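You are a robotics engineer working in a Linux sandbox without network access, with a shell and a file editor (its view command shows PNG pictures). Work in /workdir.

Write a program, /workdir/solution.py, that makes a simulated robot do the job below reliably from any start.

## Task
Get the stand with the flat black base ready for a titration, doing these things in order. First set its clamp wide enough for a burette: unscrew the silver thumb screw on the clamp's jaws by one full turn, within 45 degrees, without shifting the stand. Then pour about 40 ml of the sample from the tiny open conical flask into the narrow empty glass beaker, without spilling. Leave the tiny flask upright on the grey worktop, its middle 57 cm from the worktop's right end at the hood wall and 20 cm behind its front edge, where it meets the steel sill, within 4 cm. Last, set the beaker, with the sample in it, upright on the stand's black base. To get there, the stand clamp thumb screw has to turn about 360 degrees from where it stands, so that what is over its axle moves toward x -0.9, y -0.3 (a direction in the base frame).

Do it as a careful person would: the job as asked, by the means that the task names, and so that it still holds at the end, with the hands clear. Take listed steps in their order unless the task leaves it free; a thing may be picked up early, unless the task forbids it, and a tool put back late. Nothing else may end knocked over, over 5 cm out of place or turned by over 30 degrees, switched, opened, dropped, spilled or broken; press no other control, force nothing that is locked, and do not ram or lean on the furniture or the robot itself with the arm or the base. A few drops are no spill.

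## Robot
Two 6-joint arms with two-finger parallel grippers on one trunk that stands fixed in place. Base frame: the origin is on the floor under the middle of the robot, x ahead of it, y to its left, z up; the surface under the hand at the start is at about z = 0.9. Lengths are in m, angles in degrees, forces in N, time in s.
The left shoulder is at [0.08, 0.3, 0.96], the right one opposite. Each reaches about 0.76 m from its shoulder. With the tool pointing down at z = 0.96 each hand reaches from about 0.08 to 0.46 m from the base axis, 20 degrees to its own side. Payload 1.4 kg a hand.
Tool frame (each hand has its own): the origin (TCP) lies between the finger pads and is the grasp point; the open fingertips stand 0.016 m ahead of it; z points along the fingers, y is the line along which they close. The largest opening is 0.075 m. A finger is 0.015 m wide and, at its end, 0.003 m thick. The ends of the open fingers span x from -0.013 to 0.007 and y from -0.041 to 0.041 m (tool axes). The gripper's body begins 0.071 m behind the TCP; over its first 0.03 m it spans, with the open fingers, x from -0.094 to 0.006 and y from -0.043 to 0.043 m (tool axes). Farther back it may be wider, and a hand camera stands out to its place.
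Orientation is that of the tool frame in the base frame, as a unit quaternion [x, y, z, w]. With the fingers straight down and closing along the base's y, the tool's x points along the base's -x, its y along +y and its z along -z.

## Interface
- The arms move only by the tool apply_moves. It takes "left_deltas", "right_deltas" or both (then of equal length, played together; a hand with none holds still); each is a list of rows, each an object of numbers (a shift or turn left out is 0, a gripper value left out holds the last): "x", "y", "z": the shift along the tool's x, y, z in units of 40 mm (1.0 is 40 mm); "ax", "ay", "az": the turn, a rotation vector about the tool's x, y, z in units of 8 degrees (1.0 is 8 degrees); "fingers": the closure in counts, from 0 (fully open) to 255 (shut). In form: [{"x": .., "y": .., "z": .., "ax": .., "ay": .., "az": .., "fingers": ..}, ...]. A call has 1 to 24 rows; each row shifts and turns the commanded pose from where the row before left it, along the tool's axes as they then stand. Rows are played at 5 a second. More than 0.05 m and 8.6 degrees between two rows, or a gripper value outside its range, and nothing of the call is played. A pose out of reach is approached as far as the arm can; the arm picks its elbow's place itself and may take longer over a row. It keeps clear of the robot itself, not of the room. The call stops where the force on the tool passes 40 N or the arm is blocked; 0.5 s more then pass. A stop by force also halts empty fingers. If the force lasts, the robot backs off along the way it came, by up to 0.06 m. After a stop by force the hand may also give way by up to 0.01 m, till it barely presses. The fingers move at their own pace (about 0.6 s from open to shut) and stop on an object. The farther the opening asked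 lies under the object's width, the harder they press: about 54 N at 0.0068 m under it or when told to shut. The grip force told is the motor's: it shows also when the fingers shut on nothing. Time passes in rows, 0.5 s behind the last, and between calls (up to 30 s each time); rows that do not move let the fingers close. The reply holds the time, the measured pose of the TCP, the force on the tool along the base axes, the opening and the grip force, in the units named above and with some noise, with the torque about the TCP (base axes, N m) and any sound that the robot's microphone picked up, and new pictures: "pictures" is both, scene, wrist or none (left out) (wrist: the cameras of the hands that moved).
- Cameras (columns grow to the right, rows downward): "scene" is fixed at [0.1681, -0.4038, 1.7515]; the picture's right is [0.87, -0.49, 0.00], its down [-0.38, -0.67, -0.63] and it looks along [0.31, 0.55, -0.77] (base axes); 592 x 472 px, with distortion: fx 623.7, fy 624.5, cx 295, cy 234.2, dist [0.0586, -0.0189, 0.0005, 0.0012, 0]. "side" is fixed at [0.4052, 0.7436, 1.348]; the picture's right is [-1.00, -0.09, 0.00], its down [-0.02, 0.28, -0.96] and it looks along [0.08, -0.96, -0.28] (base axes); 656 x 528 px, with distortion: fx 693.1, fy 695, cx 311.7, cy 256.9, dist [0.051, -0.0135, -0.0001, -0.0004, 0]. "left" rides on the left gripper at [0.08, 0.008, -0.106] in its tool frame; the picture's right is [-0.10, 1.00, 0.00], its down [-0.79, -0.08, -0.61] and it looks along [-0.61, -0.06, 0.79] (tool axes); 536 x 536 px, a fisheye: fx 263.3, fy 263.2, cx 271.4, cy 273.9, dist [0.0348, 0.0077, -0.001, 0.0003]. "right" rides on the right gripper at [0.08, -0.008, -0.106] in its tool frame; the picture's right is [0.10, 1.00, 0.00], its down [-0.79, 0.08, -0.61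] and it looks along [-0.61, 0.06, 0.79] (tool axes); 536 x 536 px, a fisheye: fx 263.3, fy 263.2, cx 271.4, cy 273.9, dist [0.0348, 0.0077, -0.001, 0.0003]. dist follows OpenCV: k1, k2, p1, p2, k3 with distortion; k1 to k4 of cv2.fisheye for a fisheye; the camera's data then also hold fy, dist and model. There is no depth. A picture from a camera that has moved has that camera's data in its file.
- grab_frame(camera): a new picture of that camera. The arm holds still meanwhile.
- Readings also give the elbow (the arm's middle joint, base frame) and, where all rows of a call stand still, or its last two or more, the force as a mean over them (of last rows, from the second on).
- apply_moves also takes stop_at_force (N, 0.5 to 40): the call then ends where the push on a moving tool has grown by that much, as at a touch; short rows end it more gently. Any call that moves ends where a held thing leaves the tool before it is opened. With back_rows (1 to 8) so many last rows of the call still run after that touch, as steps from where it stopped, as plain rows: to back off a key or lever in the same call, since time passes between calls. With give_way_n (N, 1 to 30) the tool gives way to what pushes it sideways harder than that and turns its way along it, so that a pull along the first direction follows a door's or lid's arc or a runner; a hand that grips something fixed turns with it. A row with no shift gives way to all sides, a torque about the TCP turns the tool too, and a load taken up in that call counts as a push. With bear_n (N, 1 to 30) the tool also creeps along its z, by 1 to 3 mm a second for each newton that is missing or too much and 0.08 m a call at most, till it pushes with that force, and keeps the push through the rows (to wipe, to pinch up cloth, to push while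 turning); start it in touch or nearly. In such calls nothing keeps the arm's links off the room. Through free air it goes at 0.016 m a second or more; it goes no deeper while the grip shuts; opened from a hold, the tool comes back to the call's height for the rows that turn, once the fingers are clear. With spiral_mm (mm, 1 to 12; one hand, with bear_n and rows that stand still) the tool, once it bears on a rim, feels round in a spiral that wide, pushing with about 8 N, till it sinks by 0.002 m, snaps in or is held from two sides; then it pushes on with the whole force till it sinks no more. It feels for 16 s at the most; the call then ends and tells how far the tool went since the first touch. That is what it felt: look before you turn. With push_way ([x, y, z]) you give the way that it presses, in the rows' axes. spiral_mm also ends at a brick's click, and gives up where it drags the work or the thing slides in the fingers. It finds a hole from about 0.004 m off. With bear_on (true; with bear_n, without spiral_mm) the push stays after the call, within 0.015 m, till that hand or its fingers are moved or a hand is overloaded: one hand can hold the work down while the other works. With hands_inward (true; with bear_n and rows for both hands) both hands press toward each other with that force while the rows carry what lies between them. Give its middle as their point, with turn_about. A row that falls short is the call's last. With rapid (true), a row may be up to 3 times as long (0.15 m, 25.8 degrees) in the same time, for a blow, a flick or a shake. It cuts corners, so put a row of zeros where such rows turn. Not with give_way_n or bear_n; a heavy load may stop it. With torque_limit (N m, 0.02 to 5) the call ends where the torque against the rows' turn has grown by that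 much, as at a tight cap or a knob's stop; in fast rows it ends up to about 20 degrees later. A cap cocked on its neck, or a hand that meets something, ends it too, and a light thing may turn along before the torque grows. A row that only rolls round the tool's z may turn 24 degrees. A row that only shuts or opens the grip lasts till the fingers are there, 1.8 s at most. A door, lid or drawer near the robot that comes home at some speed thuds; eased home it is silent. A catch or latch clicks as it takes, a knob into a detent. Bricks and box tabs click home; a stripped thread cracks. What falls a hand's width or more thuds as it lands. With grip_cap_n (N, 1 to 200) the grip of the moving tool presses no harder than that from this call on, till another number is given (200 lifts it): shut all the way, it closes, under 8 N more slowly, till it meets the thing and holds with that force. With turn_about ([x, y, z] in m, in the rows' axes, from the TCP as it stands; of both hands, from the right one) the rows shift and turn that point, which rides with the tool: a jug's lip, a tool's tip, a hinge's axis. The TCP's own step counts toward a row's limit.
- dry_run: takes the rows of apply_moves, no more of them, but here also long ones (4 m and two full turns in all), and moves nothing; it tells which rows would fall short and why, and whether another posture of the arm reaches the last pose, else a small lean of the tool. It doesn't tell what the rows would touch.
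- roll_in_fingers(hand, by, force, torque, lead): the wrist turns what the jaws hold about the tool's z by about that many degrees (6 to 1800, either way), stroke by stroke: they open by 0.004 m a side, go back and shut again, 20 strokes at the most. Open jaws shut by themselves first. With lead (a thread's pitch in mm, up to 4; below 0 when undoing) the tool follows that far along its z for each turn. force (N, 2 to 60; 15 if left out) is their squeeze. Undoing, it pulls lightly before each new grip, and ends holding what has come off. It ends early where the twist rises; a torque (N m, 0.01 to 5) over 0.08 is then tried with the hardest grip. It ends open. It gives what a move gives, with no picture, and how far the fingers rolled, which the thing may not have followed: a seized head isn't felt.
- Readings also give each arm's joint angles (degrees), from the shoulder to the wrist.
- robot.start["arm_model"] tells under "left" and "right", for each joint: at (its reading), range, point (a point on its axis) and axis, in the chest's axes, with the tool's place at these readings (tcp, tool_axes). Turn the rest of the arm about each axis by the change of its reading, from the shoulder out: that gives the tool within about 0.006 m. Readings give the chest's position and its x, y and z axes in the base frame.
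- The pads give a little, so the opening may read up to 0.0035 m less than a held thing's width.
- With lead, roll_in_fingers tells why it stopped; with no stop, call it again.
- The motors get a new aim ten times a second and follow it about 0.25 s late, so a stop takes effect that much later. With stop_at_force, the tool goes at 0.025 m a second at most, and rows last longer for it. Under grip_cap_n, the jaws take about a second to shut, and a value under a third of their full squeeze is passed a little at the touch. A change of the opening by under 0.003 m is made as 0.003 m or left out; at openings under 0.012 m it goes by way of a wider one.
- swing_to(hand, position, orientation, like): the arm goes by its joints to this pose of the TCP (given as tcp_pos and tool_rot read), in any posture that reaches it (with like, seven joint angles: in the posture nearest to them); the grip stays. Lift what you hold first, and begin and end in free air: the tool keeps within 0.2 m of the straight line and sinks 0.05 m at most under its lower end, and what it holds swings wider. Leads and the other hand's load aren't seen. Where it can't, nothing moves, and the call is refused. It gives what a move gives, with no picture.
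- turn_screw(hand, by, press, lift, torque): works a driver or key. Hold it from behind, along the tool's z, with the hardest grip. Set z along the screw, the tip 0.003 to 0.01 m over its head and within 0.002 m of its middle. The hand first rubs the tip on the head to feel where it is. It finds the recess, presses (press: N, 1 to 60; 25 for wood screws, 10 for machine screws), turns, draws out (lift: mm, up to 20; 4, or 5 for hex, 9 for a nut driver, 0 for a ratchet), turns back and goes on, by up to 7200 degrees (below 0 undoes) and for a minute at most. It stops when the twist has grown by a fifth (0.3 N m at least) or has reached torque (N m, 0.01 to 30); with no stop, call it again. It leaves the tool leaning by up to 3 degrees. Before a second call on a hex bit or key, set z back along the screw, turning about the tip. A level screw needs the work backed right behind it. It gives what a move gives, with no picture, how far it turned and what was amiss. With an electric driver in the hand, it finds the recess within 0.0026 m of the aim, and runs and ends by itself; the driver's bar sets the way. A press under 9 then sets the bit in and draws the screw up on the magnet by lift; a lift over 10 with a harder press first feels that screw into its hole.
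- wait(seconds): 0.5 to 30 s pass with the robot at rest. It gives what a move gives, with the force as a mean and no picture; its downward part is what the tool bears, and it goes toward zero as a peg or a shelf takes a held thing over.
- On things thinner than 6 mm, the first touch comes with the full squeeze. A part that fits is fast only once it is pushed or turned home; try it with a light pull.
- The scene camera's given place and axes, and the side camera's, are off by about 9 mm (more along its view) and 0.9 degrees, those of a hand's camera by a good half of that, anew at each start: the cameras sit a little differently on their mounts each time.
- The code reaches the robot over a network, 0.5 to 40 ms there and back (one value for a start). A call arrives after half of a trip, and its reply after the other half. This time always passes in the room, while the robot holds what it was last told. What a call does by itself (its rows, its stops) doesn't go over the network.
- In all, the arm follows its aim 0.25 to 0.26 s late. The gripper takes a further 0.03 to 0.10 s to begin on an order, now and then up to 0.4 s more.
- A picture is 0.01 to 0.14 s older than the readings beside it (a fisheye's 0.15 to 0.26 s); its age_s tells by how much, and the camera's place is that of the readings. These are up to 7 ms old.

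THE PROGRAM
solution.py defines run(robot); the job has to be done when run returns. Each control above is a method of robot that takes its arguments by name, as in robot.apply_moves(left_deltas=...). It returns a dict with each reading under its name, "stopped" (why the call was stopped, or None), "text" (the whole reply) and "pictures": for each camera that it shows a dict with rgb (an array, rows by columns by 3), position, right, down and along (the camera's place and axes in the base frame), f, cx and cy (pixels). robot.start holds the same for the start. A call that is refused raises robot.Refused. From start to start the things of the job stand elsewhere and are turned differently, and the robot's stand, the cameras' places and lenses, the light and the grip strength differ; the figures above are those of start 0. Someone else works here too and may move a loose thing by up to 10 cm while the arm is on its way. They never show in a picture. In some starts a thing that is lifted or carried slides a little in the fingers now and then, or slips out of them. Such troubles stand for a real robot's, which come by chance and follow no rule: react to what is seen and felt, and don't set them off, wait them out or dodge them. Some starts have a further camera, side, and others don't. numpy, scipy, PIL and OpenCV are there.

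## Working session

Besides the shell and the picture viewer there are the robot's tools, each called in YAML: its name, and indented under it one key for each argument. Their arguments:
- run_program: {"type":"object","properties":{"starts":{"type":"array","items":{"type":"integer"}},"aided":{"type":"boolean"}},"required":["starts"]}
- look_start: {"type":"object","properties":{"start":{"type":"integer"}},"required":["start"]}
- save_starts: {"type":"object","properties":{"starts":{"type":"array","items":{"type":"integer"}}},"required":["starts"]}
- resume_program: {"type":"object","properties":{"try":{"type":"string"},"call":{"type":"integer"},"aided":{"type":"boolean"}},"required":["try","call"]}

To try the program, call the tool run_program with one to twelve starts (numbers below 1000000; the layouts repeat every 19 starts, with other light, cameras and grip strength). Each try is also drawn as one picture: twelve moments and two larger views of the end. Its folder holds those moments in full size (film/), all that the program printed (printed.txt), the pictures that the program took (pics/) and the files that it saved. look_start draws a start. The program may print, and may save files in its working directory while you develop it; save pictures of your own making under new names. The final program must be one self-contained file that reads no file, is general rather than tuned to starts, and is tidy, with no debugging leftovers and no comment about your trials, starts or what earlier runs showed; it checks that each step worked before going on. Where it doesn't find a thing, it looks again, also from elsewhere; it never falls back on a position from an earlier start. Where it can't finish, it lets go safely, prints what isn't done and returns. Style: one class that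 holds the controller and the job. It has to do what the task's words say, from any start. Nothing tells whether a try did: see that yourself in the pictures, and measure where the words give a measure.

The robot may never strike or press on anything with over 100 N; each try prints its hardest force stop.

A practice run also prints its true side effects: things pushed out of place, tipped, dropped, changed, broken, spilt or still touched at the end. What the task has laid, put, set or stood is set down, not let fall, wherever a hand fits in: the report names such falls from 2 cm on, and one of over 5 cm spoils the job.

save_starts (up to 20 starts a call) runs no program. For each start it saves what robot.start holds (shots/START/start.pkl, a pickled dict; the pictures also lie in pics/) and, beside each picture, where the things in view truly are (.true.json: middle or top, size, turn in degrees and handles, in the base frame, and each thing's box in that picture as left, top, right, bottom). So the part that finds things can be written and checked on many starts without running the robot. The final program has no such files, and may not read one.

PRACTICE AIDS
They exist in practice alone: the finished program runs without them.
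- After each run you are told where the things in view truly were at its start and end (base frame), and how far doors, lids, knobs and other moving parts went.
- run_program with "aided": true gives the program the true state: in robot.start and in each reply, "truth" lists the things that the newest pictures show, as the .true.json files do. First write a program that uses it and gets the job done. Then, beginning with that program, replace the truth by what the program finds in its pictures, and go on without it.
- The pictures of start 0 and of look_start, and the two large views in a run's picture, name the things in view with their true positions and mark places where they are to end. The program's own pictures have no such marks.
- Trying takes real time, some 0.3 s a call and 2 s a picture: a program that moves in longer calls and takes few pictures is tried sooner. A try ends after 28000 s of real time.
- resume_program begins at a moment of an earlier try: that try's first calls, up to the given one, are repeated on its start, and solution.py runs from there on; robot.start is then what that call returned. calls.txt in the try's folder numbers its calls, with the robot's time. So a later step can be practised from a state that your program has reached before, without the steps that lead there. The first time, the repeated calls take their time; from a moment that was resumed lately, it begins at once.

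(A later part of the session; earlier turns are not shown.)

```bash
cd /workdir/dev; ls -la; wc -l g.py k.py s.py c.py v.py sv.py e9.py harness.py
```

```text
total 113720
drwxr-xr-x 3 agent agent      4096 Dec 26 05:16 .
drwxr-xr-x 8 agent agent      4096 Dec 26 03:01 ..
-rw-r--r-- 1 agent agent      2530 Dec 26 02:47 base.py
-rw-r--r-- 1 agent agent      2051 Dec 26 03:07 bm.py
-rwxr-xr-x 1 agent agent        93 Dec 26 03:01 build.sh
-rw-r--r-- 1 agent agent      4572 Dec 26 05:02 c.py
-rw-r--r-- 1 agent agent       951 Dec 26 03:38 dry.py
-rw-r--r-- 1 agent agent      1118 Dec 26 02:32 e1.py
-rw-r--r-- 1 agent agent      1854 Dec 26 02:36 e2.py
-rw-r--r-- 1 agent agent      1316 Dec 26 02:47 e3.py
-rw-r--r-- 1 agent agent      1816 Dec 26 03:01 e5.py
-rw-r--r-- 1 agent agent      1802 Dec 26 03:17 e6.py
-rw-r--r-- 1 agent agent      2346 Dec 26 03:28 e7.py
-rw-r--r-- 1 agent agent       567 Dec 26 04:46 e8.py
-rw-r--r-- 1 agent agent      3915 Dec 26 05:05 e9.py
-rw-r--r-- 1 agent agent      1050 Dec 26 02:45 err1.py
-rw-r--r-- 1 agent agent      1950 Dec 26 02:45 err2.py
-rw-r--r-- 1 agent agent       417 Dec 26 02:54 f1.py
-rw-r--r-- 1 agent agent       411 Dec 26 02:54 f2.py
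-rw-r--r-- 1 agent agent       362 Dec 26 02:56 f3.py
-rw-r--r-- 1 agent agent      3036 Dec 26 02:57 fm.py
-rw-r--r-- 1 agent agent      5102 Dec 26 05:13 g.py
-rw-r--r-- 1 agent agent       976 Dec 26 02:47 gauge.py
-rw-r--r-- 1 agent agent    179177 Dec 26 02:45 groups.pkl
-rw-r--r-- 1 agent agent       537 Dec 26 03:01 harness.py
-rw-r--r-- 1 agent agent      1262 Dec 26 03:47 jr.py
-rw-r--r-- 1 agent agent     18684 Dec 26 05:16 k.py
-rw-r--r-- 1 agent agent      2332 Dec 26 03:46 ld.py
-rw-r--r-- 1 agent agent      3596 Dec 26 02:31 lib.py
-rw-r--r-- 1 agent agent  11408258 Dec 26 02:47 map.pkl
-rw-r--r-- 1 agent agent      1179 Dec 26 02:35 mont.py
-rw-r--r-- 1 agent agent      1093 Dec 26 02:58 mounts.pkl
drwxr-xr-x 2 agent agent      4096 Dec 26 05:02 old
-rw-r--r-- 1 agent agent      2782 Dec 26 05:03 places.pkl
-rw-r--r-- 1 agent agent       781 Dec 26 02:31 reach.py
-rw-r--r-- 1 agent agent       750 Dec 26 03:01 rp.py
-rw-r--r-- 1 agent agent      7891 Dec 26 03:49 s.py
-rw-r--r-- 1 agent agent      4844 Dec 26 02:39 sfm.py
-rw-r--r-- 1 agent agent 102020091 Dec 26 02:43 sfm1.pkl
-rw-r--r-- 1 agent agent   2474022 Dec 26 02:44 sfm2.pkl
-rw-r--r-- 1 agent agent      1933 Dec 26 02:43 sfm2.py
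-rw-r--r-- 1 agent agent      1082 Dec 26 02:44 sfm3.py
-rw-r--r-- 1 agent agent       746 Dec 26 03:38 sv.py
-rw-r--r-- 1 agent agent       293 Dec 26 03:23 t10.py
-rw-r--r-- 1 agent agent      1216 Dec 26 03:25 t11.py
-rw-r--r-- 1 agent agent       488 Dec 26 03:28 t12.py
-rw-r--r-- 1 agent agent       604 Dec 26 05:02 t13.py
-rw-r--r-- 1 agent agent       795 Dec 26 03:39 t14.py
-rw-r--r-- 1 agent agent       440 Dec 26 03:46 t15.py
-rw-r--r-- 1 agent agent       708 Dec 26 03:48 t16.py
-rw-r--r-- 1 agent agent       680 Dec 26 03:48 t17.py
-rw-r--r-- 1 agent agent       455 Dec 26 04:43 t18.py
-rw-r--r-- 1 agent agent       982 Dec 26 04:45 t19.py
-rw-r--r-- 1 agent agent       461 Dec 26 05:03 t20.py
-rw-r--r-- 1 agent agent      1398 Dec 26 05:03 t21.py
-rw-r--r-- 1 agent agent       826 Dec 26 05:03 t22.py
-rw-r--r-- 1 agent agent       632 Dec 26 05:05 t23.py
-rw-r--r-- 1 agent agent       396 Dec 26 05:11 t24.py
-rw-r--r-- 1 agent agent       778 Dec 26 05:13 t25.py
-rw-r--r-- 1 agent agent       944 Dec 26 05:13 t26.py
-rw-r--r-- 1 agent agent      1064 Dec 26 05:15 t27.py
-rw-r--r-- 1 agent agent       725 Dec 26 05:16 t28.py
-rw-r--r-- 1 agent agent       633 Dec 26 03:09 t5.py
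-rw-r--r-- 1 agent agent       792 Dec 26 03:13 t6.py
-rw-r--r-- 1 agent agent      1080 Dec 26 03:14 t7.py
-rw-r--r-- 1 agent agent       652 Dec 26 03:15 t8.py
-rw-r--r-- 1 agent agent      1326 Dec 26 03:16 t9.py
-rw-r--r-- 1 agent agent      1211 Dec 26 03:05 tp.py
-rw-r--r-- 1 agent agent      2811 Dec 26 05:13 v.py
-rw-r--r-- 1 agent agent     46290 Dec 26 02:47 views.pkl
-rw-r--r-- 1 agent agent      1436 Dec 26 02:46 vw.py
-rw-r--r-- 1 agent agent      2395 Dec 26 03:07 wm.py
  131 g.py
  345 k.py
  125 s.py
   82 c.py
   44 v.py
   15 sv.py
   48 e9.py
   15 harness.py
  805 total
```

```bash
cd /workdir/dev; cat g.py k.py
```

```text
import copy
from types import SimpleNamespace as Record

import cv2
import numpy as np
from scipy import ndimage, optimize
from scipy.spatial.transform import Rotation

X, Y, Z = np.eye(3)


def unit(v):
    v = np.asarray(v, float)
    return v / np.maximum(np.linalg.norm(v, axis=-1, keepdims=True), 1e-12)


def rot(vector):
    return cv2.Rodrigues(np.asarray(vector, float))[0]


def rotvec(matrix):
    return Rotation.from_matrix(matrix).as_rotvec()


def turn(axis, degrees):
    return rot(np.asarray(axis, float) * np.radians(degrees))


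def aim(yaw, pitch, roll=0.0):
    """Tool axes for fingers that point along yaw and dip by pitch; unrolled, the camera hangs below."""
    return turn(Z, yaw) @ turn(Y, pitch + 90) @ turn(Z, roll)


def grid(*axes):
    return np.stack(np.meshgrid(*axes, indexing="ij"), -1).reshape(-1, len(axes))


def span(reach, step):
    count = round(reach / step)
    return np.arange(-count, count + 1) * step


def eased(seconds):
    """Shares of a way, one to a row, that start and end gently."""
    count = max(1, int(np.ceil(5 * seconds)))
    return (1 - np.cos(np.pi * np.arange(1, count + 1) / count)) / 2


def make_view(picture):
    axes = np.column_stack([picture["right"], picture["down"], picture["along"]])
    rgb = np.asarray(picture["rgb"])
    return Record(rgb=rgb, grey=rgb.astype(np.float32).mean(2), p=np.array(picture["position"], float),
                  R=Rotation.from_matrix(axes).as_matrix(), f=np.array([picture["f"], picture.get("fy", picture["f"])]),
                  c=np.array([picture["cx"], picture["cy"]]), k=np.array(picture.get("dist", np.zeros(5)), float),
                  fisheye=picture.get("model") == "fisheye")


def placed(view, p, R):
    other = copy.copy(view)
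    other.p, other.R = p, R
    return other


def project(view, points):
    local, k = (np.asarray(points, float) - view.p) @ view.R, view.k
    if view.fisheye:
        radius = np.hypot(local[..., 0], local[..., 1]) + 1e-12
        angle = np.arctan2(radius, local[..., 2])
        flat = local[..., :2] * (angle * np.polyval([*k[3::-1], 1], angle ** 2) / radius)[..., None]
    else:
        x, y = np.moveaxis(local[..., :2] / np.maximum(local[..., 2:], 1e-3), -1, 0)
        square = x * x + y * y
        gain = np.polyval([k[4], k[1], k[0], 1], np.minimum(square, 1.5))
        flat = np.stack([x * gain + 2 * k[2] * x * y + k[3] * (square + 2 * x * x),
                         y * gain + 2 * k[3] * x * y + k[2] * (square + 2 * y * y)], -1)
    return flat * view.f + view.c


def bearings(view, pixels):
    """Unit rays through the pixels, in the camera's axes."""
    flat = (np.asarray(pixels, float) - view.c) / view.f
    if not view.fisheye:
        flat = cv2.undistortPoints(flat.reshape(-1, 1, 2), np.eye(3), view.k).reshape(flat.shape)
        return unit(np.concatenate([flat, np.ones_like(flat[..., :1])], -1))
    angle = radius = np.linalg.norm(flat, axis=-1, keepdims=True)
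    for _ in range(10):
        angle = radius / np.polyval([*view.k[3::-1], 1], angle ** 2)
    return np.concatenate([unit(flat) * np.sin(angle), np.cos(angle)], -1)


def sample(image, pixels, outside=0.0):
    return ndimage.map_coordinates(image, [pixels[..., 1], pixels[..., 0]], order=1, cval=outside)


def along_line(corners, step):
    """Points and directions, about step apart, on the straight pieces between the corners."""
    points, ways = [], []
    for a, b in zip(corners[:-1], corners[1:]):
        a, b = np.asarray(a, float), np.asarray(b, float)
        count = max(1, round(np.linalg.norm(b - a) / step))
        points.append(a + np.outer((np.arange(count) + 0.5) / count, b - a))
        ways.append(np.tile(unit(b - a), (count, 1)))
    return np.vstack(points), np.vstack(ways)


def trace(view, points, ways):
    """Pixels of an outline and its normals there, which point to the right of the way it runs."""
    pixels = project(view, points)
    ahead = unit(project(view, points + 1e-4 * ways) - pixels)
    return pixels, np.stack([-ahead[..., 1], ahead[..., 0]], -1)


def step_across(image, pixels, normals, half=1.0):
    """How much brighter the image is on the normals' side; zero where it is unknown."""
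    return np.nan_to_num(sample(image, pixels + half * normals, np.nan) - sample(image, pixels - half * normals, np.nan))


def snap_to_edges(image, pixels, normals, reach, signed=True):
    """The strongest step within reach along each normal: its pixel and its height."""
    offsets = span(reach, 0.25)
    steps = step_across(image, pixels[:, None] + offsets[:, None] * normals[:, None], normals[:, None])
    steps = ndimage.gaussian_filter1d(steps if signed else np.abs(steps), 2.0, axis=1, mode="nearest")
    best = steps.argmax(1)
    inner = (best > 0) & (best < len(offsets) - 1)
    return pixels + offsets[best, None] * normals, np.maximum(steps.max(1), 0) * inner


def circle(radius, angles):
    """Points and directions on a level circle round the origin."""
    outward = np.column_stack([np.cos(angles), np.sin(angles), 0 * angles])
    return radius * outward, np.cross(Z, outward)


HANDS = ("left", "right")
JOINTS = [0, 1, 3, 4, 5, 6]
OPEN = 0.075
LIMIT_MARGINS = np.radians(np.column_stack([[0.3, 0.3, 16, 0.3, 0.3, 0.3], [-0.3] * 6]))
JOINT_LAG = np.radians([0.12, 0.6, 0.55, 0.6, 0.22, 0.25])
FINGER_OUTLINE = np.array([[7, 21.5, -49.2], [7, 6.4, -12.9], [5.3, 2.5, 16], [5.3, 0, 16],
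                           [-7.7, 0, 16], [-37.2, 0.6, -22]]) / 1000
FINGER_PARTS = (np.array([[6, 0, 16], [6, 3, 16], [-7, 0, 16], [7, 0, -13], [7, 7, -13], [-31, 0, -13]]) / 1000,
                np.array([[7, 0, -13], [7, 7, -13], [-31, 0, -13], [7, 23, -50], [7, 0, -70], [7, 23, -70], [-90, 0, -65]]) / 1000)
GRIPPER_BODY = grid([-0.09, 0.008], [-0.045, 0.045], [-0.056, -0.16])
# An arm's errors: six joint offsets (rad), six joint compliances (rad per N m), turn and shift of its camera.
ERROR_MEAN = np.r_[np.zeros(6), np.radians([0, 0.04, 0.05, 0.55, 0.55, 0.55]), np.zeros(6)]
ERROR_SPREAD = np.r_[np.radians([1.5] * 6 + [0.01, 0.02, 0.04, 0.15, 0.25, 0.3] + [0.4] * 3), [0.008] * 3]

WORKTOP = 0.9
BASE_HEIGHT = 0.018
BASE_TOP = np.array([0.0915, 0.0577, 0.0])  # half length, half width, depth under the top
BASE_FOOT = np.array([0.0974, 0.064, 0.013])
SCREW_TOP_MOVES = unit([-0.92, -0.31, 0])
WING = np.array([0.0088, 0.0048, 0.0012])  # half length, half width along the axle, half thickness
WING_OVER_BASE = np.array([0.0325, -0.029, 0.191])
SLACK = -0.012 * (np.hypot(*np.meshgrid(span(2.5, 0.5), span(2.5, 0.5))) ** 2)[None]
WING_IN_TOOL = np.array([-0.004, 0.0, 0.0105])
SLANT = 46.0
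WING_OPENING = 0.03
TOP_RISE = 101.0
STROKE = (41.0, 117.0)

# Glasses: the outside as (radius, height), and rings as (radius, height, degrees to either side that show).
FLASK = Record(name="flask", height=0.105, radius=0.0325,
               profile=np.array([[27, 1], [30.7, 5], [32, 11], [31, 17], [11, 84], [11, 99]]) / 1000,
               rings=((0.0118, 0.1025, 180), (0.03, 0.007, 60)))
BEAKER = Record(name="beaker", height=0.081, radius=0.033,
                profile=np.array([[28.7, 4], [28.7, 76]]) / 1000,
                rings=((0.0318, 0.0815, 180), (0.028, 0.004, 180)))


class Trouble(Exception):
    """A step that did not work."""


class TitrationSetup:
    def __init__(self, robot):
        self.robot = robot
        self.reading = dict(robot.start)
        self.arms = {hand: self.model_arm(hand) for hand in HANDS}
        self.views, self.pairs = [], []
        self.calibrated = False

    # ---- Arm model

    def model_arm(self, hand):
        model, chest = self.reading["arm_model"][hand], np.array(self.reading["chest position"])
        return Record(home=np.radians(model["at"])[JOINTS], limits=np.radians(model["range"])[JOINTS] + LIMIT_MARGINS,
                      axes=unit(np.array(model["axis"])[JOINTS]), points=np.array(model["point"])[JOINTS] + chest,
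                      tcp=np.array(model["tcp"]) + chest,
                      R=Rotation.from_matrix(np.transpose(model["tool_axes"])).as_matrix(),
                      command=self.read_pose(hand), errors=ERROR_MEAN.copy(), allowance=np.zeros(3), mount=None)

    def read_pose(self, hand):
        return (np.array(self.reading[hand + "_tcp_pos"]),
                Rotation.from_quat(self.reading[hand + "_tool_rot"]).as_matrix())

    def joints(self, hand):
        return np.radians(self.reading[hand + "_joint angles"])[JOINTS]

    def chain(self, hand, q):
        """The tool's place and axes at these joint angles, and a point on each joint's axis with that axis."""
        arm, R, shift, points, axes = self.arms[hand], np.eye(3), np.zeros(3), [], []
        for axis, point, angle in zip(arm.axes, arm.points, q - arm.home):
            points.append(R @ point + shift)
            axes.append(R @ axis)
            R = R @ rot(axis * angle)
            shift = points[-1] - R @ point
        return R @ arm.tcp + shift, R @ arm.R, np.array(points), np.array(axes)

    def solve_joints(self, hand, p, R, q, shift=0.0):
        limits = self.arms[hand].limits.T + shift + np.radians([[-2], [2]])
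        for _ in range(60):
            place, axes_now, points, axes = self.chain(hand, q)
            miss = np.r_[p - place, 0.2 * rotvec(R @ axes_now.T)]
            if np.linalg.norm(miss) < 2e-5:
                return q
            slope = np.vstack([np.cross(axes, place - points).T, 0.2 * axes.T])
            step = np.linalg.solve(slope.T @ slope + 1e-4 * np.eye(6), slope.T @ miss)
            q = np.clip(q + step * min(1, 0.4 / np.abs(step).max()), *limits)
        raise Trouble(f"the {hand} hand does not reach {np.round(p, 3)}")

    def gravity_torques(self, hand, q):
        p, R, points, axes = self.chain(hand, q)
        centres = np.vstack([(points[1:4] + points[2:5]) / 2, points[4], p + R @ [-0.044, 0, -0.11]])
        weights = np.outer([1.2, 0.9, 0.45, 0.4, 0.8], -9.81 * Z)
        return np.array([axes[j] @ np.cross(centres - points[j], weights)[max(j - 1, 0):].sum(0) for j in range(6)])

    def bend(self, hand, q):
        """By how much the links stand off the angles that the motors read."""
        errors = self.arms[hand].errors
        return errors[:6] + errors[6:12] * self.gravity_torques(hand, q)

    def modelled_pose(self, hand, q):
        return self.chain(hand, q + self.bend(hand, q))[:2]

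    def exact_joints(self, hand):
        """Joint angles refined by the finer reading of the tool's pose."""
        q, (p, R) = self.joints(hand), self.read_pose(hand)
        place, axes_now, points, axes = self.chain(hand, q)
        slope = np.vstack([np.cross(axes, place - points).T, 0.1 * axes.T])
        return q + np.linalg.solve(slope.T @ slope + 0.03 * np.eye(6), slope.T @ np.r_[p - place, 0.1 * rotvec(R @ axes_now.T)])

    def pose(self, hand):
        """Where the tool truly is: the readings, corrected by the calibration."""
        return self.modelled_pose(hand, self.exact_joints(hand))

    def motor_angles(self, hand, p, R, near):
        """The joint readings at which the tool truly has this pose."""
        bend = self.bend(hand, near)
        q = self.solve_joints(hand, p, R, near + bend, shift=bend)
        return q - self.bend(hand, q - bend)

    def reaches(self, hand, p, R):
        try:
            self.motor_angles(hand, p, R, self.joints(hand))
        except Trouble:
            return False
        return True

    # ---- Motion

    def call(self, control, **arguments):
        reply = getattr(self.robot, control)(**arguments)
        self.reading.update(reply)
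        return reply

    def play(self, hand, poses, **options):
        """Commands the poses, given as the motors read them, in rows. Tells whether all were played."""
        arm, steps = self.arms[hand], []
        p0, R0 = arm.command
        for p, R in poses:
            shift, twist = p - p0, rotvec(R0.T @ R)
            count = 1 + int(max(np.linalg.norm(shift) / 0.048, np.degrees(np.linalg.norm(twist)) / 8.4))
            for _ in range(count):
                row = np.r_[R0.T @ shift / 0.04, np.degrees(twist) / 8] / count
                p0, R0 = p0 + shift / count, R0 @ rot(twist / count)
                steps.append((dict(zip(("x", "y", "z", "ax", "ay", "az"), map(float, row))), (p0, R0)))
        for first in range(0, len(steps), 24):
            rows, reached = zip(*steps[first:first + 24])
            stopped = self.call("apply_moves", **{hand + "_deltas": list(rows)}, **options)["stopped"]
            arm.command = self.read_pose(hand) if stopped else reached[-1]
            if stopped:
                return False
        return True

    def follow(self, hand, poses, **options):
        """Takes the tool through true poses. Each joint's command leads it by as much as friction holds it back."""
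        arm, q, commands = self.arms[hand], self.exact_joints(hand), []
        lead = self.solve_joints(hand, *arm.command, q) - q
        for p, R in poses:
            wanted = self.motor_angles(hand, p, R, q)
            q, lead = wanted, np.clip(lead + 4 * (wanted - q), -JOINT_LAG, JOINT_LAG)
            commands.append(self.chain(hand, np.clip(q + lead, *arm.limits.T))[:2])
        return self.play(hand, commands + commands[-1:], **options)

    def move(self, hand, p, R=None, speed=0.12, spin=24.0):
        """Takes the tool straight to a true pose, starting and ending gently."""
        p0, R0 = self.pose(hand)
        R = R0 if R is None else R
        twist = rotvec(R0.T @ R)
        shares = eased(max(np.linalg.norm(p - p0) / speed, np.degrees(np.linalg.norm(twist)) / spin))
        if not self.follow(hand, [(p0 + share * (p - p0), R0 @ rot(share * twist)) for share in shares]):
            raise Trouble(f"the {hand} arm was stopped on its way")

    def approach(self, hand, before, p, R, within):
        """Comes to a pose from a place before it. Friction makes small corrections jerky, so a miss means a new run."""
        arm = self.arms[hand]
        for _ in range(3):
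            self.move(hand, before + arm.allowance, R)
            self.move(hand, p + arm.allowance, R, speed=0.035)
            miss = p - self.pose(hand)[0]
            say('      miss', (miss * 1000).round(1), (arm.allowance * 1000).round(1))
            arm.allowance = np.clip(arm.allowance + 0.6 * miss, -0.005, 0.005)
            if np.linalg.norm(miss) < within:
                break

    def set_opening(self, hand, width, **options):
        row = {"fingers": float(np.clip(255 * (1 - width / OPEN), 0, 255))}
        self.call("apply_moves", **{hand + "_deltas": [row]}, **options)
        return self.reading[hand + "_grip_width"]

    def grip(self, hand, force):
        """Shuts the fingers with this force and tells how wide they stay."""
        width = self.set_opening(hand, 0.0, grip_cap_n=force)
        for _ in range(6):
            before, width = width, self.call("wait", seconds=0.5)[hand + "_grip_width"]
            if before - width < 0.0005 and self.reading[hand + "_grip_force"] > force / 2:
                break
        return width

    # ---- Cameras and calibration

    def camera_pose(self, hand, p, R):
        arm = self.arms[hand]
        return p + R @ (arm.mount[0] + arm.errors[15:]), R @ rot(arm.errors[12:15]) @ arm.mount[1]

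    def look(self, hand):
        """A picture of the hand's camera, at its true place once the arms are calibrated."""
        view = make_view(self.call("grab_frame", camera=hand)["pictures"][hand])
        p, R = self.read_pose(hand)
        view.hand, view.q, view.opening = hand, self.exact_joints(hand), self.reading[hand + "_grip_width"]
        view.mount = R.T @ (view.p - p), R.T @ view.R
        if self.calibrated:
            view.p, view.R = self.camera_pose(hand, *self.pose(hand))
            self.blank_hand(view)
        return view

    def view_from(self, hand, poses):
        views = []
        for p, R in poses:
            if self.reaches(hand, p, R):
                self.move(hand, p, R)
                views.append(self.look(hand))
        return views

    def blank_hand(self, view):
        """Marks as unknown what the hand itself hides and what lies outside the lens's circle."""
        own = placed(view, *self.camera_pose(view.hand, np.zeros(3), np.eye(3)))
        rows, columns = np.indices(view.grey.shape)
        hidden = (np.hypot(columns - view.c[0], rows - view.c[1]) > 1.13 * view.f[0]).astype(np.uint8)
        parts = [GRIPPER_BODY] + [(part + view.opening / 2 * Y) * [1, side, 1] for part in FINGER_PARTS for side in (1, -1)]
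        for corners in parts:
            filled = corners[:, None, None] + np.linspace(0, 1, 6)[:, None] * (corners[:, None] - corners[:, None, None])
            cv2.fillConvexPoly(hidden, cv2.convexHull(np.int32(np.round(project(own, filled.reshape(-1, 3))))), 1)
        view.grey = np.where(cv2.dilate(hidden, np.ones((3, 3))), np.float32("nan"), view.grey)

    @staticmethod
    def describe(view):
        even = cv2.createCLAHE(2, (4, 4)).apply(view.rgb.mean(2).astype(np.uint8))
        spots, looks = cv2.SIFT_create(3000, contrastThreshold=0.015, enable_precise_upscale=True).detectAndCompute(even, None)
        view.rays = bearings(view, [spot.pt for spot in spots])
        view.looks = np.sqrt(looks / np.maximum(looks.sum(1, keepdims=True), 1))

    def fit_fingers(self, hand, views):
        """Finds the camera's true mount from the fingers' outline; keeps it and its weight for the adjustment."""
        arm = self.arms[hand]
        arm.mount = (np.mean([view.mount[0] for view in views], 0),
                     Rotation.from_matrix([view.mount[1] for view in views]).mean().as_matrix())
        image, corners = np.mean([view.grey for view in views], 0), FINGER_OUTLINE + OPEN / 2 * Y
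        sides = along_line(corners, 0.0015), along_line(corners[::-1] * [1, -1, 1], 0.0015)
        points, ways = (np.vstack(part) for part in zip(*sides))

        def seen(error):
            return placed(views[0], arm.mount[0] + error[3:], rot(error[:3]) @ arm.mount[1])

        shifts = grid(*[span(0.024, 0.002)] * 3)
        outlines = trace(seen(np.zeros(6)), points - shifts[:, None], ways)
        error = np.r_[0, 0, 0, shifts[step_across(ndimage.gaussian_filter(image, 2), *outlines, 2).mean(1).argmax()]]
        for reach in (6, 3, 2):
            pixels, normals = trace(seen(error), points, ways)
            edges, heights = snap_to_edges(image, pixels, normals, reach)
            fit = optimize.least_squares(
                lambda e: np.r_[((project(seen(e), points) - edges) * normals).sum(1) * np.minimum(heights / 25, 1) / 0.6,
                                e / ERROR_SPREAD[12:]], error, loss="soft_l1", x_scale=ERROR_SPREAD[12:])
            error = fit.x
        arm.errors[12:] = error
        arm.prior = np.r_[ERROR_MEAN[:12], error]
        arm.prior_weight = np.diag(ERROR_SPREAD ** -2.0)
        arm.prior_weight[12:, 12:] = fit.jac.T @ fit.jac

    @staticmethod
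    def match(a, b, gate):
        """Pairs of features that look alike and lie within gate (rad) of each other's epipolar plane."""
        rays_a, rays_b = a.rays @ a.R.T, b.rays @ b.R.T
        planes = unit(np.cross(b.p - a.p, rays_a)).astype(np.float32)
        likeness = (a.looks @ b.looks.T) * (np.abs(planes @ rays_b.T.astype(np.float32)) < gate)
        i, j = np.arange(len(rays_a)), likeness.argmax(1)
        best, mutual = likeness[i, j], likeness.argmax(0)[j] == i
        likeness[i, j] = 0
        good = mutual & (best > 0.88) & (1 - best < 0.6 * (1 - likeness.max(1)))
        if a.hand == b.hand:
            good &= np.linalg.norm(a.rays - b.rays[j], axis=1) > 0.01
        return np.column_stack([i, j[i]])[good]

    def adjust(self, tolerance):
        """One Gauss-Newton step on the cameras' poses and both arms' errors. Tells how many matches agree."""
        views, size, agreeing = self.views, 6 * len(self.views) + 36, 0
        normal, pull = np.zeros((size, size)), np.zeros(size)
        for a, b, matches in self.pairs:
            first, second = views[a].rays[matches[:, 0]] @ views[a].R.T, views[b].rays[matches[:, 1]] @ views[b].R.T
            base, planes = views[b].p - views[a].p, np.cross(first, second)
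            scale = np.sqrt((np.cross(base, first) ** 2 + np.cross(base, second) ** 2).sum(1) + 0.05 * base @ base)
            misses, by_shift = planes @ base / scale, planes - np.outer(planes @ unit(base), unit(base))
            slope = np.hstack([np.cross(first, np.cross(second, base)), -by_shift,
                               np.cross(second, np.cross(base, first)), by_shift]) / scale[:, None]
            weights, block = 1 / (1 + (misses / tolerance) ** 2) ** 2, np.r_[6 * a:6 * a + 6, 6 * b:6 * b + 6]
            normal[np.ix_(block, block)] += slope.T @ (slope * weights[:, None]) / tolerance ** 2
            pull[block] += slope.T @ (misses * weights) / tolerance ** 2
            agreeing += weights.sum()
        columns = {hand: slice(size - 36 + 18 * k, size - 18 + 18 * k) for k, hand in enumerate(HANDS)}
        trust = np.repeat([1 / np.radians(0.15), 1 / 0.001], 3)
        for k, view in enumerate(views):
            p, R, points, axes = self.chain(view.hand, view.q + self.bend(view.hand, view.q))
            eye, eye_axes = self.camera_pose(view.hand, p, R)
            by_joint = np.vstack([axes.T, np.cross(axes, eye - points).T])
            slope = np.zeros((6, size))
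            slope[:, 6 * k:6 * k + 6] = np.eye(6)
            slope[:, columns[view.hand]] = -np.hstack([by_joint, by_joint * self.gravity_torques(view.hand, view.q),
                                                       np.kron(np.eye(2), R)])
            slope *= trust[:, None]
            normal += slope.T @ slope
            pull += slope.T @ (trust * np.r_[rotvec(view.R @ eye_axes.T), view.p - eye])
        for hand, arm in self.arms.items():
            normal[columns[hand], columns[hand]] += arm.prior_weight
            pull[columns[hand]] += arm.prior_weight @ (arm.errors - arm.prior)
        step = -np.linalg.solve(normal, pull)
        for view, change in zip(views, step.reshape(-1, 6)):
            view.p, view.R = view.p + change[3:], rot(change[:3]) @ view.R
        for hand, arm in self.arms.items():
            arm.errors = arm.errors + step[columns[hand]]
        return agreeing

    def take_in(self, views, gate, tolerances):
        """Ties the views to those known before and adjusts all of them. Tells how many matches agree."""
        self.views += [view for view in views if not any(view is known for known in self.views)]
        first = len(self.views) - len(views)
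        self.pairs = [pair for pair in self.pairs if pair[1] < first] + [
            (a, b, self.match(self.views[a], self.views[b], gate)) for b in range(first, len(self.views))
            for a in range(b) if np.linalg.norm(self.views[a].p - self.views[b].p) > 0.02]
        return [self.adjust(tolerance) for tolerance in tolerances][-1]

    def calibrate(self, views):
        """Works out the errors of both arms and their cameras; further views make them finer near their poses."""
        for view in views:
            self.describe(view)
        if not self.calibrated:
            for hand in HANDS:
                self.fit_fingers(hand, [view for view in views if view.hand == hand])
            for view in views:
                view.p, view.R = self.camera_pose(view.hand, *self.modelled_pose(view.hand, view.q))
            self.take_in(views, 0.16, np.geomspace(0.08, 0.004, 25))
        if self.take_in(views, 0.025, np.geomspace(0.015, 0.003, 14)) < 500:
            raise Trouble("the hand cameras see too little to calibrate the arms")
        self.calibrated = True
        for view in views:
            self.blank_hand(view)
```

```bash
cd /workdir/dev; cat s.py c.py v.py
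```

```text
    # ---- The stand and the worktop

    def top_view(self, views, xs, ys, height):
        """The colours of a level plane, as the median over the views."""
        points, layers = grid(xs, ys, [height]).reshape(len(xs), len(ys), 3), []
        for view in views:
            pixels = project(view, points)
            unknown = 0 * sample(view.grey, pixels, np.nan)
            layers.append(np.stack([sample(np.float32(band), pixels) + unknown for band in np.moveaxis(view.rgb, 2, 0)], -1))
        return np.ma.median(np.ma.masked_invalid(layers), 0).filled(np.nan)

    @staticmethod
    def base_outline(place, eye):
        """The outline of the stand's base from the eye; place is the middle of its top and its yaw."""
        axes, points, ways = rot(place[3] * Z), [], []
        for outward, way, reach in ((X, Y, 0.036), (Y, -X, 0.07), (-X, -Y, 0.036), (-Y, X, 0.07)):
            top, foot = (place[:3] + axes @ (outward * size * [1, 1, 0] - size * Z) for size in (BASE_TOP, BASE_FOOT))
            side_shows = (eye - top) @ np.cross(axes @ way, top - foot) > 0
            points.append((foot if side_shows else top) + np.outer(np.linspace(-reach, reach, 16), axes @ way))
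            ways.append(np.tile(axes @ way, (16, 1)))
        return np.vstack(points), np.vstack(ways)

    def fit_base(self, views, place, reaches=(8, 5, 3, 2)):
        """Refines the base's place by its edges. Also tells which share of them was found."""
        start, slack = place, np.array([0.02, 0.02, 0.01, 0.1])
        for reach in reaches:
            found = []
            for view in views:
                points, ways = self.base_outline(place, view.p)
                pixels, normals = trace(view, points, ways)
                edges, heights = snap_to_edges(view.grey, pixels, normals, reach)
                local = (points - place[:3]) @ rot(place[3] * Z)
                found.append((view, local, edges, normals, np.minimum(heights / 20, 1), np.isfinite(sample(view.grey, pixels, np.nan))))

            def misses(guess):
                return np.concatenate([(guess - start) / slack] + [
                    ((project(view, guess[:3] + local @ rot(-guess[3] * Z)) - edges) * normals).sum(1) * weights
                    for view, local, edges, normals, weights, _ in found])

            place = optimize.least_squares(misses, place, loss="cauchy", x_scale=slack).x
        return place, sum(each[4].sum() for each in found) / max(sum(each[5].sum() for each in found), 30)

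    def find_base(self, views):
        """Looks for a black plate of the base's size on the worktop."""
        xs, ys = np.arange(0.25, 0.9, 0.004), np.arange(-0.6, 0.5, 0.004)
        shade = np.log(np.nan_to_num(self.top_view(views, xs, ys, WORKTOP + 0.01).max(2), nan=80) + 10).astype(np.float32)
        cells, best = grid(span(0.14, 0.004), span(0.14, 0.004), [0]), (-np.inf, None)
        for yaw in np.radians(span(45, 3)):
            beyond = (np.abs(cells @ rot(yaw * Z)) - BASE_FOOT)[:, :2].max(1).reshape(71, 71)
            inside, around = beyond < -0.004, (beyond > 0.004) & (beyond < 0.02)
            contrast = cv2.filter2D(shade, -1, around / around.sum() - inside / inside.sum())
            i, j = np.unravel_index(contrast.argmax(), contrast.shape)
            best = max(best, (contrast[i, j], [xs[i], ys[j], WORKTOP + BASE_HEIGHT, yaw]))
        place, share = self.fit_base(views, np.array(best[1]))
        say('base',best[0],place,share)
        return place if best[0] > 0.4 and share > 0.4 else None

    def find_worktop_corner(self, views):
        """Where the worktop's front edge at the sill meets its right end at the wall, or None."""
        x, y, height = self.base[0], self.base[1], self.base[2] - BASE_HEIGHT
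        xs, ys = np.arange(x - 0.3, x - BASE_FOOT[0], 0.002), np.arange(y - 0.3, y + 0.25, 0.004)
        colours = self.top_view(views, xs, ys, height) + 10
        blueness = np.ma.median(np.ma.masked_invalid(np.log(colours[..., 2] / colours[..., 0])), 1).filled(0)
        rise = ndimage.gaussian_filter1d(blueness, 1.5, order=1)
        fronts = np.flatnonzero((rise > 0.005) & (rise == ndimage.maximum_filter1d(rise, 9)))
        if len(fronts) == 0:
            return None
        front = xs[fronts[-1]]
        xs, ys = np.arange(front + 0.01, front + 0.4, 0.004), np.arange(y - 0.8, y - 0.1, 0.002)
        shades = [np.log(sample(view.grey, project(view, grid(xs, ys, [height])), np.nan) + 10).reshape(len(xs), -1) for view in views]
        steps = np.ma.median(np.ma.masked_invalid(-np.gradient(shades, axis=2)), 0).filled(0)
        steps = ndimage.gaussian_filter(steps, 1.0)
        ridges = np.clip((steps - ndimage.median_filter(steps, (1, 21))) / 0.008, 0, 1)
        lines = ndimage.maximum_filter1d(ridges, 3, axis=1).mean(0)
        walls = np.flatnonzero((lines > 0.45) & (lines == ndimage.maximum_filter1d(lines, 15)))
        say('corner',front-x,rise[fronts],[(round(ys[k]-y,3),round(lines[k],2)) for k in np.flatnonzero((lines>0.2)&(lines == ndimage.maximum_filter1d(lines, 15)))[:5]])
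        return np.array([front, ys[walls[0]], height]) if len(walls) else None

    # ---- The thumb screw

    def wing_outline(self, angle, eye):
        """The outline of the screw's wing from the eye, about its middle; at angle zero it stands upright."""
        axes, points, ways = turn(self.axle, angle) @ np.column_stack([Z, self.axle, np.cross(Z, self.axle)]), [], []
        for along, count in enumerate((10, 5, 1)):
            i, j = (along + 1) % 3, (along + 2) % 3
            for signs in grid([1, -1], [1, -1]):
                faces = axes[:, [i, j]] * signs
                if ((eye - self.wing) @ faces).prod() < 0:
                    offsets = 0.9 * WING[along] * ((2 * np.arange(count) + 1) / count - 1)
                    points.append(faces @ WING[[i, j]] + np.outer(offsets, axes[:, along]))
                    ways.append(np.tile(axes[:, along], (count, 1)))
        return np.vstack(points), np.vstack(ways)

    @staticmethod
    def edge_likeness(view, pixels, normals):
        """Between 0 and 1: how clearly the picture has an edge at each pixel, square to its normal."""
        across = step_across(view.grey, pixels, normals)
        along = step_across(view.grey, pixels, normals[..., ::-1] * [1, -1])
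        return across ** 2 / (across ** 2 + 3 * along ** 2 + 15 ** 2)

    def wing_scores(self, view, angles, reach):
        """How well the wing fits the picture, by angle and by its shift in half pixels (columns, rows)."""
        offsets = span(reach, 0.5)
        shifts, scores = grid(offsets, offsets)[:, None], []
        for angle in angles:
            points, ways = self.wing_outline(angle, view.p)
            pixels, normals = trace(view, self.wing + points, ways)
            scores.append(self.edge_likeness(view, pixels + shifts, normals).mean(1))
        return np.reshape(scores, (len(angles), len(offsets), len(offsets)))

    def locate_wing(self, views, reach=0.012):
        """Searches round the expected place for the wing's middle and angle. Tells how well it fits."""
        angles, shifts = np.arange(0, 180, 5), grid(*[span(reach, 0.0005)] * 3)
        total = -0.03 * (shifts ** 2).sum(1) / reach ** 2
        for view in views:
            moved = project(view, self.wing + shifts) - project(view, self.wing)
            pixels = np.ceil(np.abs(moved).max())
            scores = ndimage.grey_dilation(self.wing_scores(view, angles, pixels), structure=SLACK)
            total = total + scores[:, *np.int32(np.round(2 * (moved + pixels))).T] / len(views)
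        angle, shift = np.unravel_index(total.argmax(), total.shape)
        far = np.linalg.norm(shifts - shifts[shift], axis=1) > 0.004
        say('wing',total.max(),total[:,far].max(),shifts[shift],angles[angle])
        self.wing = self.wing + shifts[shift]
        return angles[angle], total.max()

    def screw_pose(self, rise, roll=0.0, back=0.0, slant=SLANT):
        """The tool's pose with the wing between its pads, or drawn back from there, rise degrees round the axle."""
        radial = turn(self.axle, rise) @ Z
        y = np.cross(self.axle, radial)
        z = -turn(y, slant) @ self.axle
        R = np.column_stack([np.cross(y, z), y, z]) @ turn(Z, roll)
        return self.wing - R @ WING_IN_TOOL + back * (radial + 0.12 * self.axle), R

    def stroke_pose(self, angle, back=0.0, further=0.0):
        """The pose at which the pads stand at this angle round the axle; a roll makes up what the arm lacks.

        further turns that pose on about the axle with no change of the roll."""
        rise = np.interp(angle, STROKE, self.rises)
        roll = np.degrees(np.arctan(np.tan(np.radians(rise - angle)) / np.cos(np.radians(SLANT))))
        return self.screw_pose(rise + further, roll, back)

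    def view_screw(self, back):
        return self.view_from("right", [self.stroke_pose(angle, back) for angle in np.linspace(*STROKE[::-1], 3)])

    def survey_screw(self):
        """Looks at the screw from afar and from near. Tells the wing's angle."""
        for _ in range(3):
            self.move("right", *self.screw_pose(60, 0.0, 0.14, 80))
            self.set_opening("right", OPEN)
            views = self.view_from("right", [self.screw_pose(rise, 0.0, 0.075, 80) for rise in (54, 76, 98)])
            views += self.view_screw(0.04)
            self.calibrate(views)
            self.set_opening("right", WING_OPENING)
            angle, score = self.locate_wing(views, 0.008)
            if score > 0.42:
                return angle
        raise Trouble("the thumb screw was not found")

    def work_screw(self, angle, left):
        """Pinches the wing and turns it one stroke. Tells how far it should have gone.

        A pinch swings the wing flat to the pads, so where that would turn it back, it is taken by its ends."""
        ahead = (angle - STROKE[0]) % 180
        start = STROKE[0] + (ahead if ahead < 60 else ahead - 88 if ahead < 115 else 0)
        start = max(start, STROKE[0] - 17)
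        swing = (start - angle + 90) % 180 - 90
        self.approach("right", self.stroke_pose(start, 0.025)[0], *self.stroke_pose(start), within=0.003)
        dbg(self, 'ready', start)
        widths = [self.grip("right", 20.0 if abs(swing) > 65 else 12.0)]
        dbg(self, 'pinched', start)
        by_ends, gone = widths[0] > 0.012, 0.0

        def pose_after(sweep, back=0.0):
            return self.stroke_pose(start, back, sweep) if by_ends else self.stroke_pose(start + sweep, back)

        if widths[0] > 0.001:
            room = self.rises[1] - np.interp(start, STROKE, self.rises) if by_ends else STROKE[1] - start
            sweep = np.clip(left if by_ends else left - swing, 1, room)
            sweeps = sweep * eased(1.5 + sweep / 20)
            self.follow("right", [pose_after(each) for each in sweeps])
            gone = max(sweeps, key=lambda each: np.trace(pose_after(each)[1].T @ self.pose("right")[1]))
            widths.append(self.call("wait", seconds=1.0)["right_grip_width"])
        dbg(self, 'turned', start + gone, (self.pose("right")[0] - pose_after(gone)[0]) @ pose_after(gone)[1])
        self.set_opening("right", WING_OPENING)
        self.move("right", *pose_after(gone, 0.025), speed=0.035)
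        return gone + swing * any(0.001 < width < 0.012 for width in widths)

    def unscrew_clamp(self):
        self.axle = rot(self.base[3] * Z) @ np.cross(Z, SCREW_TOP_MOVES)
        self.wing = self.base[:3] + rot(self.base[3] * Z) @ WING_OVER_BASE
        lowest = [rise for rise in range(54, 70) if self.reaches("right", *self.screw_pose(rise, 45, -0.012))]
        self.rises = min(lowest, default=70), TOP_RISE
        angle = self.survey_screw()
        goal = angle + TURN
        for _ in range(STROKES):
            if goal - angle < 20:
                break
            expected = angle + self.work_screw(angle, goal - angle)
            seen, score = self.locate_wing(self.view_screw(0.025), 0.003)
            if score < 0.4 or abs((seen - expected + 90) % 180 - 90) > 25:
                seen = self.survey_screw()
            angle = expected + (seen - expected + 110) % 180 - 110
            say('ANGLE', expected - goal + TURN, 'turned', angle - goal + TURN, tr(self).get('now'))
        self.move("right", *self.screw_pose(60, 0.0, 0.14, 80))
        if abs(goal - angle) > 40:
            raise Trouble(f"the thumb screw has turned by {angle - goal + 360:.0f} degrees")

    # ---- The glassware

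    @staticmethod
    def glass_outline(shape, eye):
        """The silhouette and the rings of a glass, seen from the eye; all in the glass's own axes."""
        corners, ways = along_line(shape.profile, 0.003)
        radii, heights, slopes = corners[:, 0], corners[:, 1], ways[:, 0] / ways[:, 1]
        cosines = (radii + slopes * (eye[2] - heights)) / np.hypot(eye[0], eye[1])
        shown, facing = np.abs(cosines) < 1, np.arctan2(eye[1], eye[0])
        points, ways = [], []
        for side in (1, -1):
            angles = facing + side * np.arccos(cosines[shown])
            points.append(np.column_stack([radii[shown] * np.cos(angles), radii[shown] * np.sin(angles), heights[shown]]))
            ways.append(unit(np.cross(np.column_stack([np.cos(angles), np.sin(angles), -slopes[shown]]), eye - points[-1])))
        for radius, height, reach in shape.rings:
            ring, along = circle(radius, facing + np.radians(span(reach, np.degrees(0.003 / radius))))
            points.append(ring + height * Z)
            ways.append(along)
        return np.vstack(points), np.vstack(ways)

    @staticmethod
    def edge_maps(view, blur):
        """How clearly the picture has an edge near each pixel, for each of twelve directions of its normal."""
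        down, right = (np.nan_to_num(ndimage.gaussian_filter(view.grey, 0.9, order=order)) for order in ((1, 0), (0, 1)))
        maps = []
        for angle in np.arange(12) * np.pi / 12:
            across, along = right * np.cos(angle) + down * np.sin(angle), down * np.cos(angle) - right * np.sin(angle)
            maps.append(cv2.GaussianBlur(across ** 2 / (across ** 2 + 6 * along ** 2 + 1.5 ** 2), (0, 0), blur))
        return np.pad(np.array(maps) - np.mean(maps, 0), ((0, 0), (1, 1), (1, 1)))

    def glass_scores(self, shape, views, centres, shifts, blur):
        """Places round the centres, and how well the pictures show the glass standing at each of them."""
        scores = np.zeros((len(centres), len(shifts)))
        for view in views:
            maps = self.edge_maps(view, blur)
            for score, centre in zip(scores, centres):
                points, ways = self.glass_outline(shape, view.p - centre)
                pixels, normals = trace(view, centre + points, ways)
                kinds = np.int32(np.round(np.arctan2(normals[:, 1], normals[:, 0]) * 12 / np.pi)) % 12
                slopes = np.array([project(view, centre + points + 0.001 * axis) - pixels for axis in np.eye(3)]) / 0.001
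                spots = np.clip(pixels + np.tensordot(shifts, slopes, 1) + 1.5, 0, np.array(maps.shape[:0:-1]) - 1).astype(int)
                score += maps[kinds, spots[..., 1], spots[..., 0]].mean(1) / len(views)
        return (centres[:, None] + shifts).reshape(-1, 3), scores.ravel()
```

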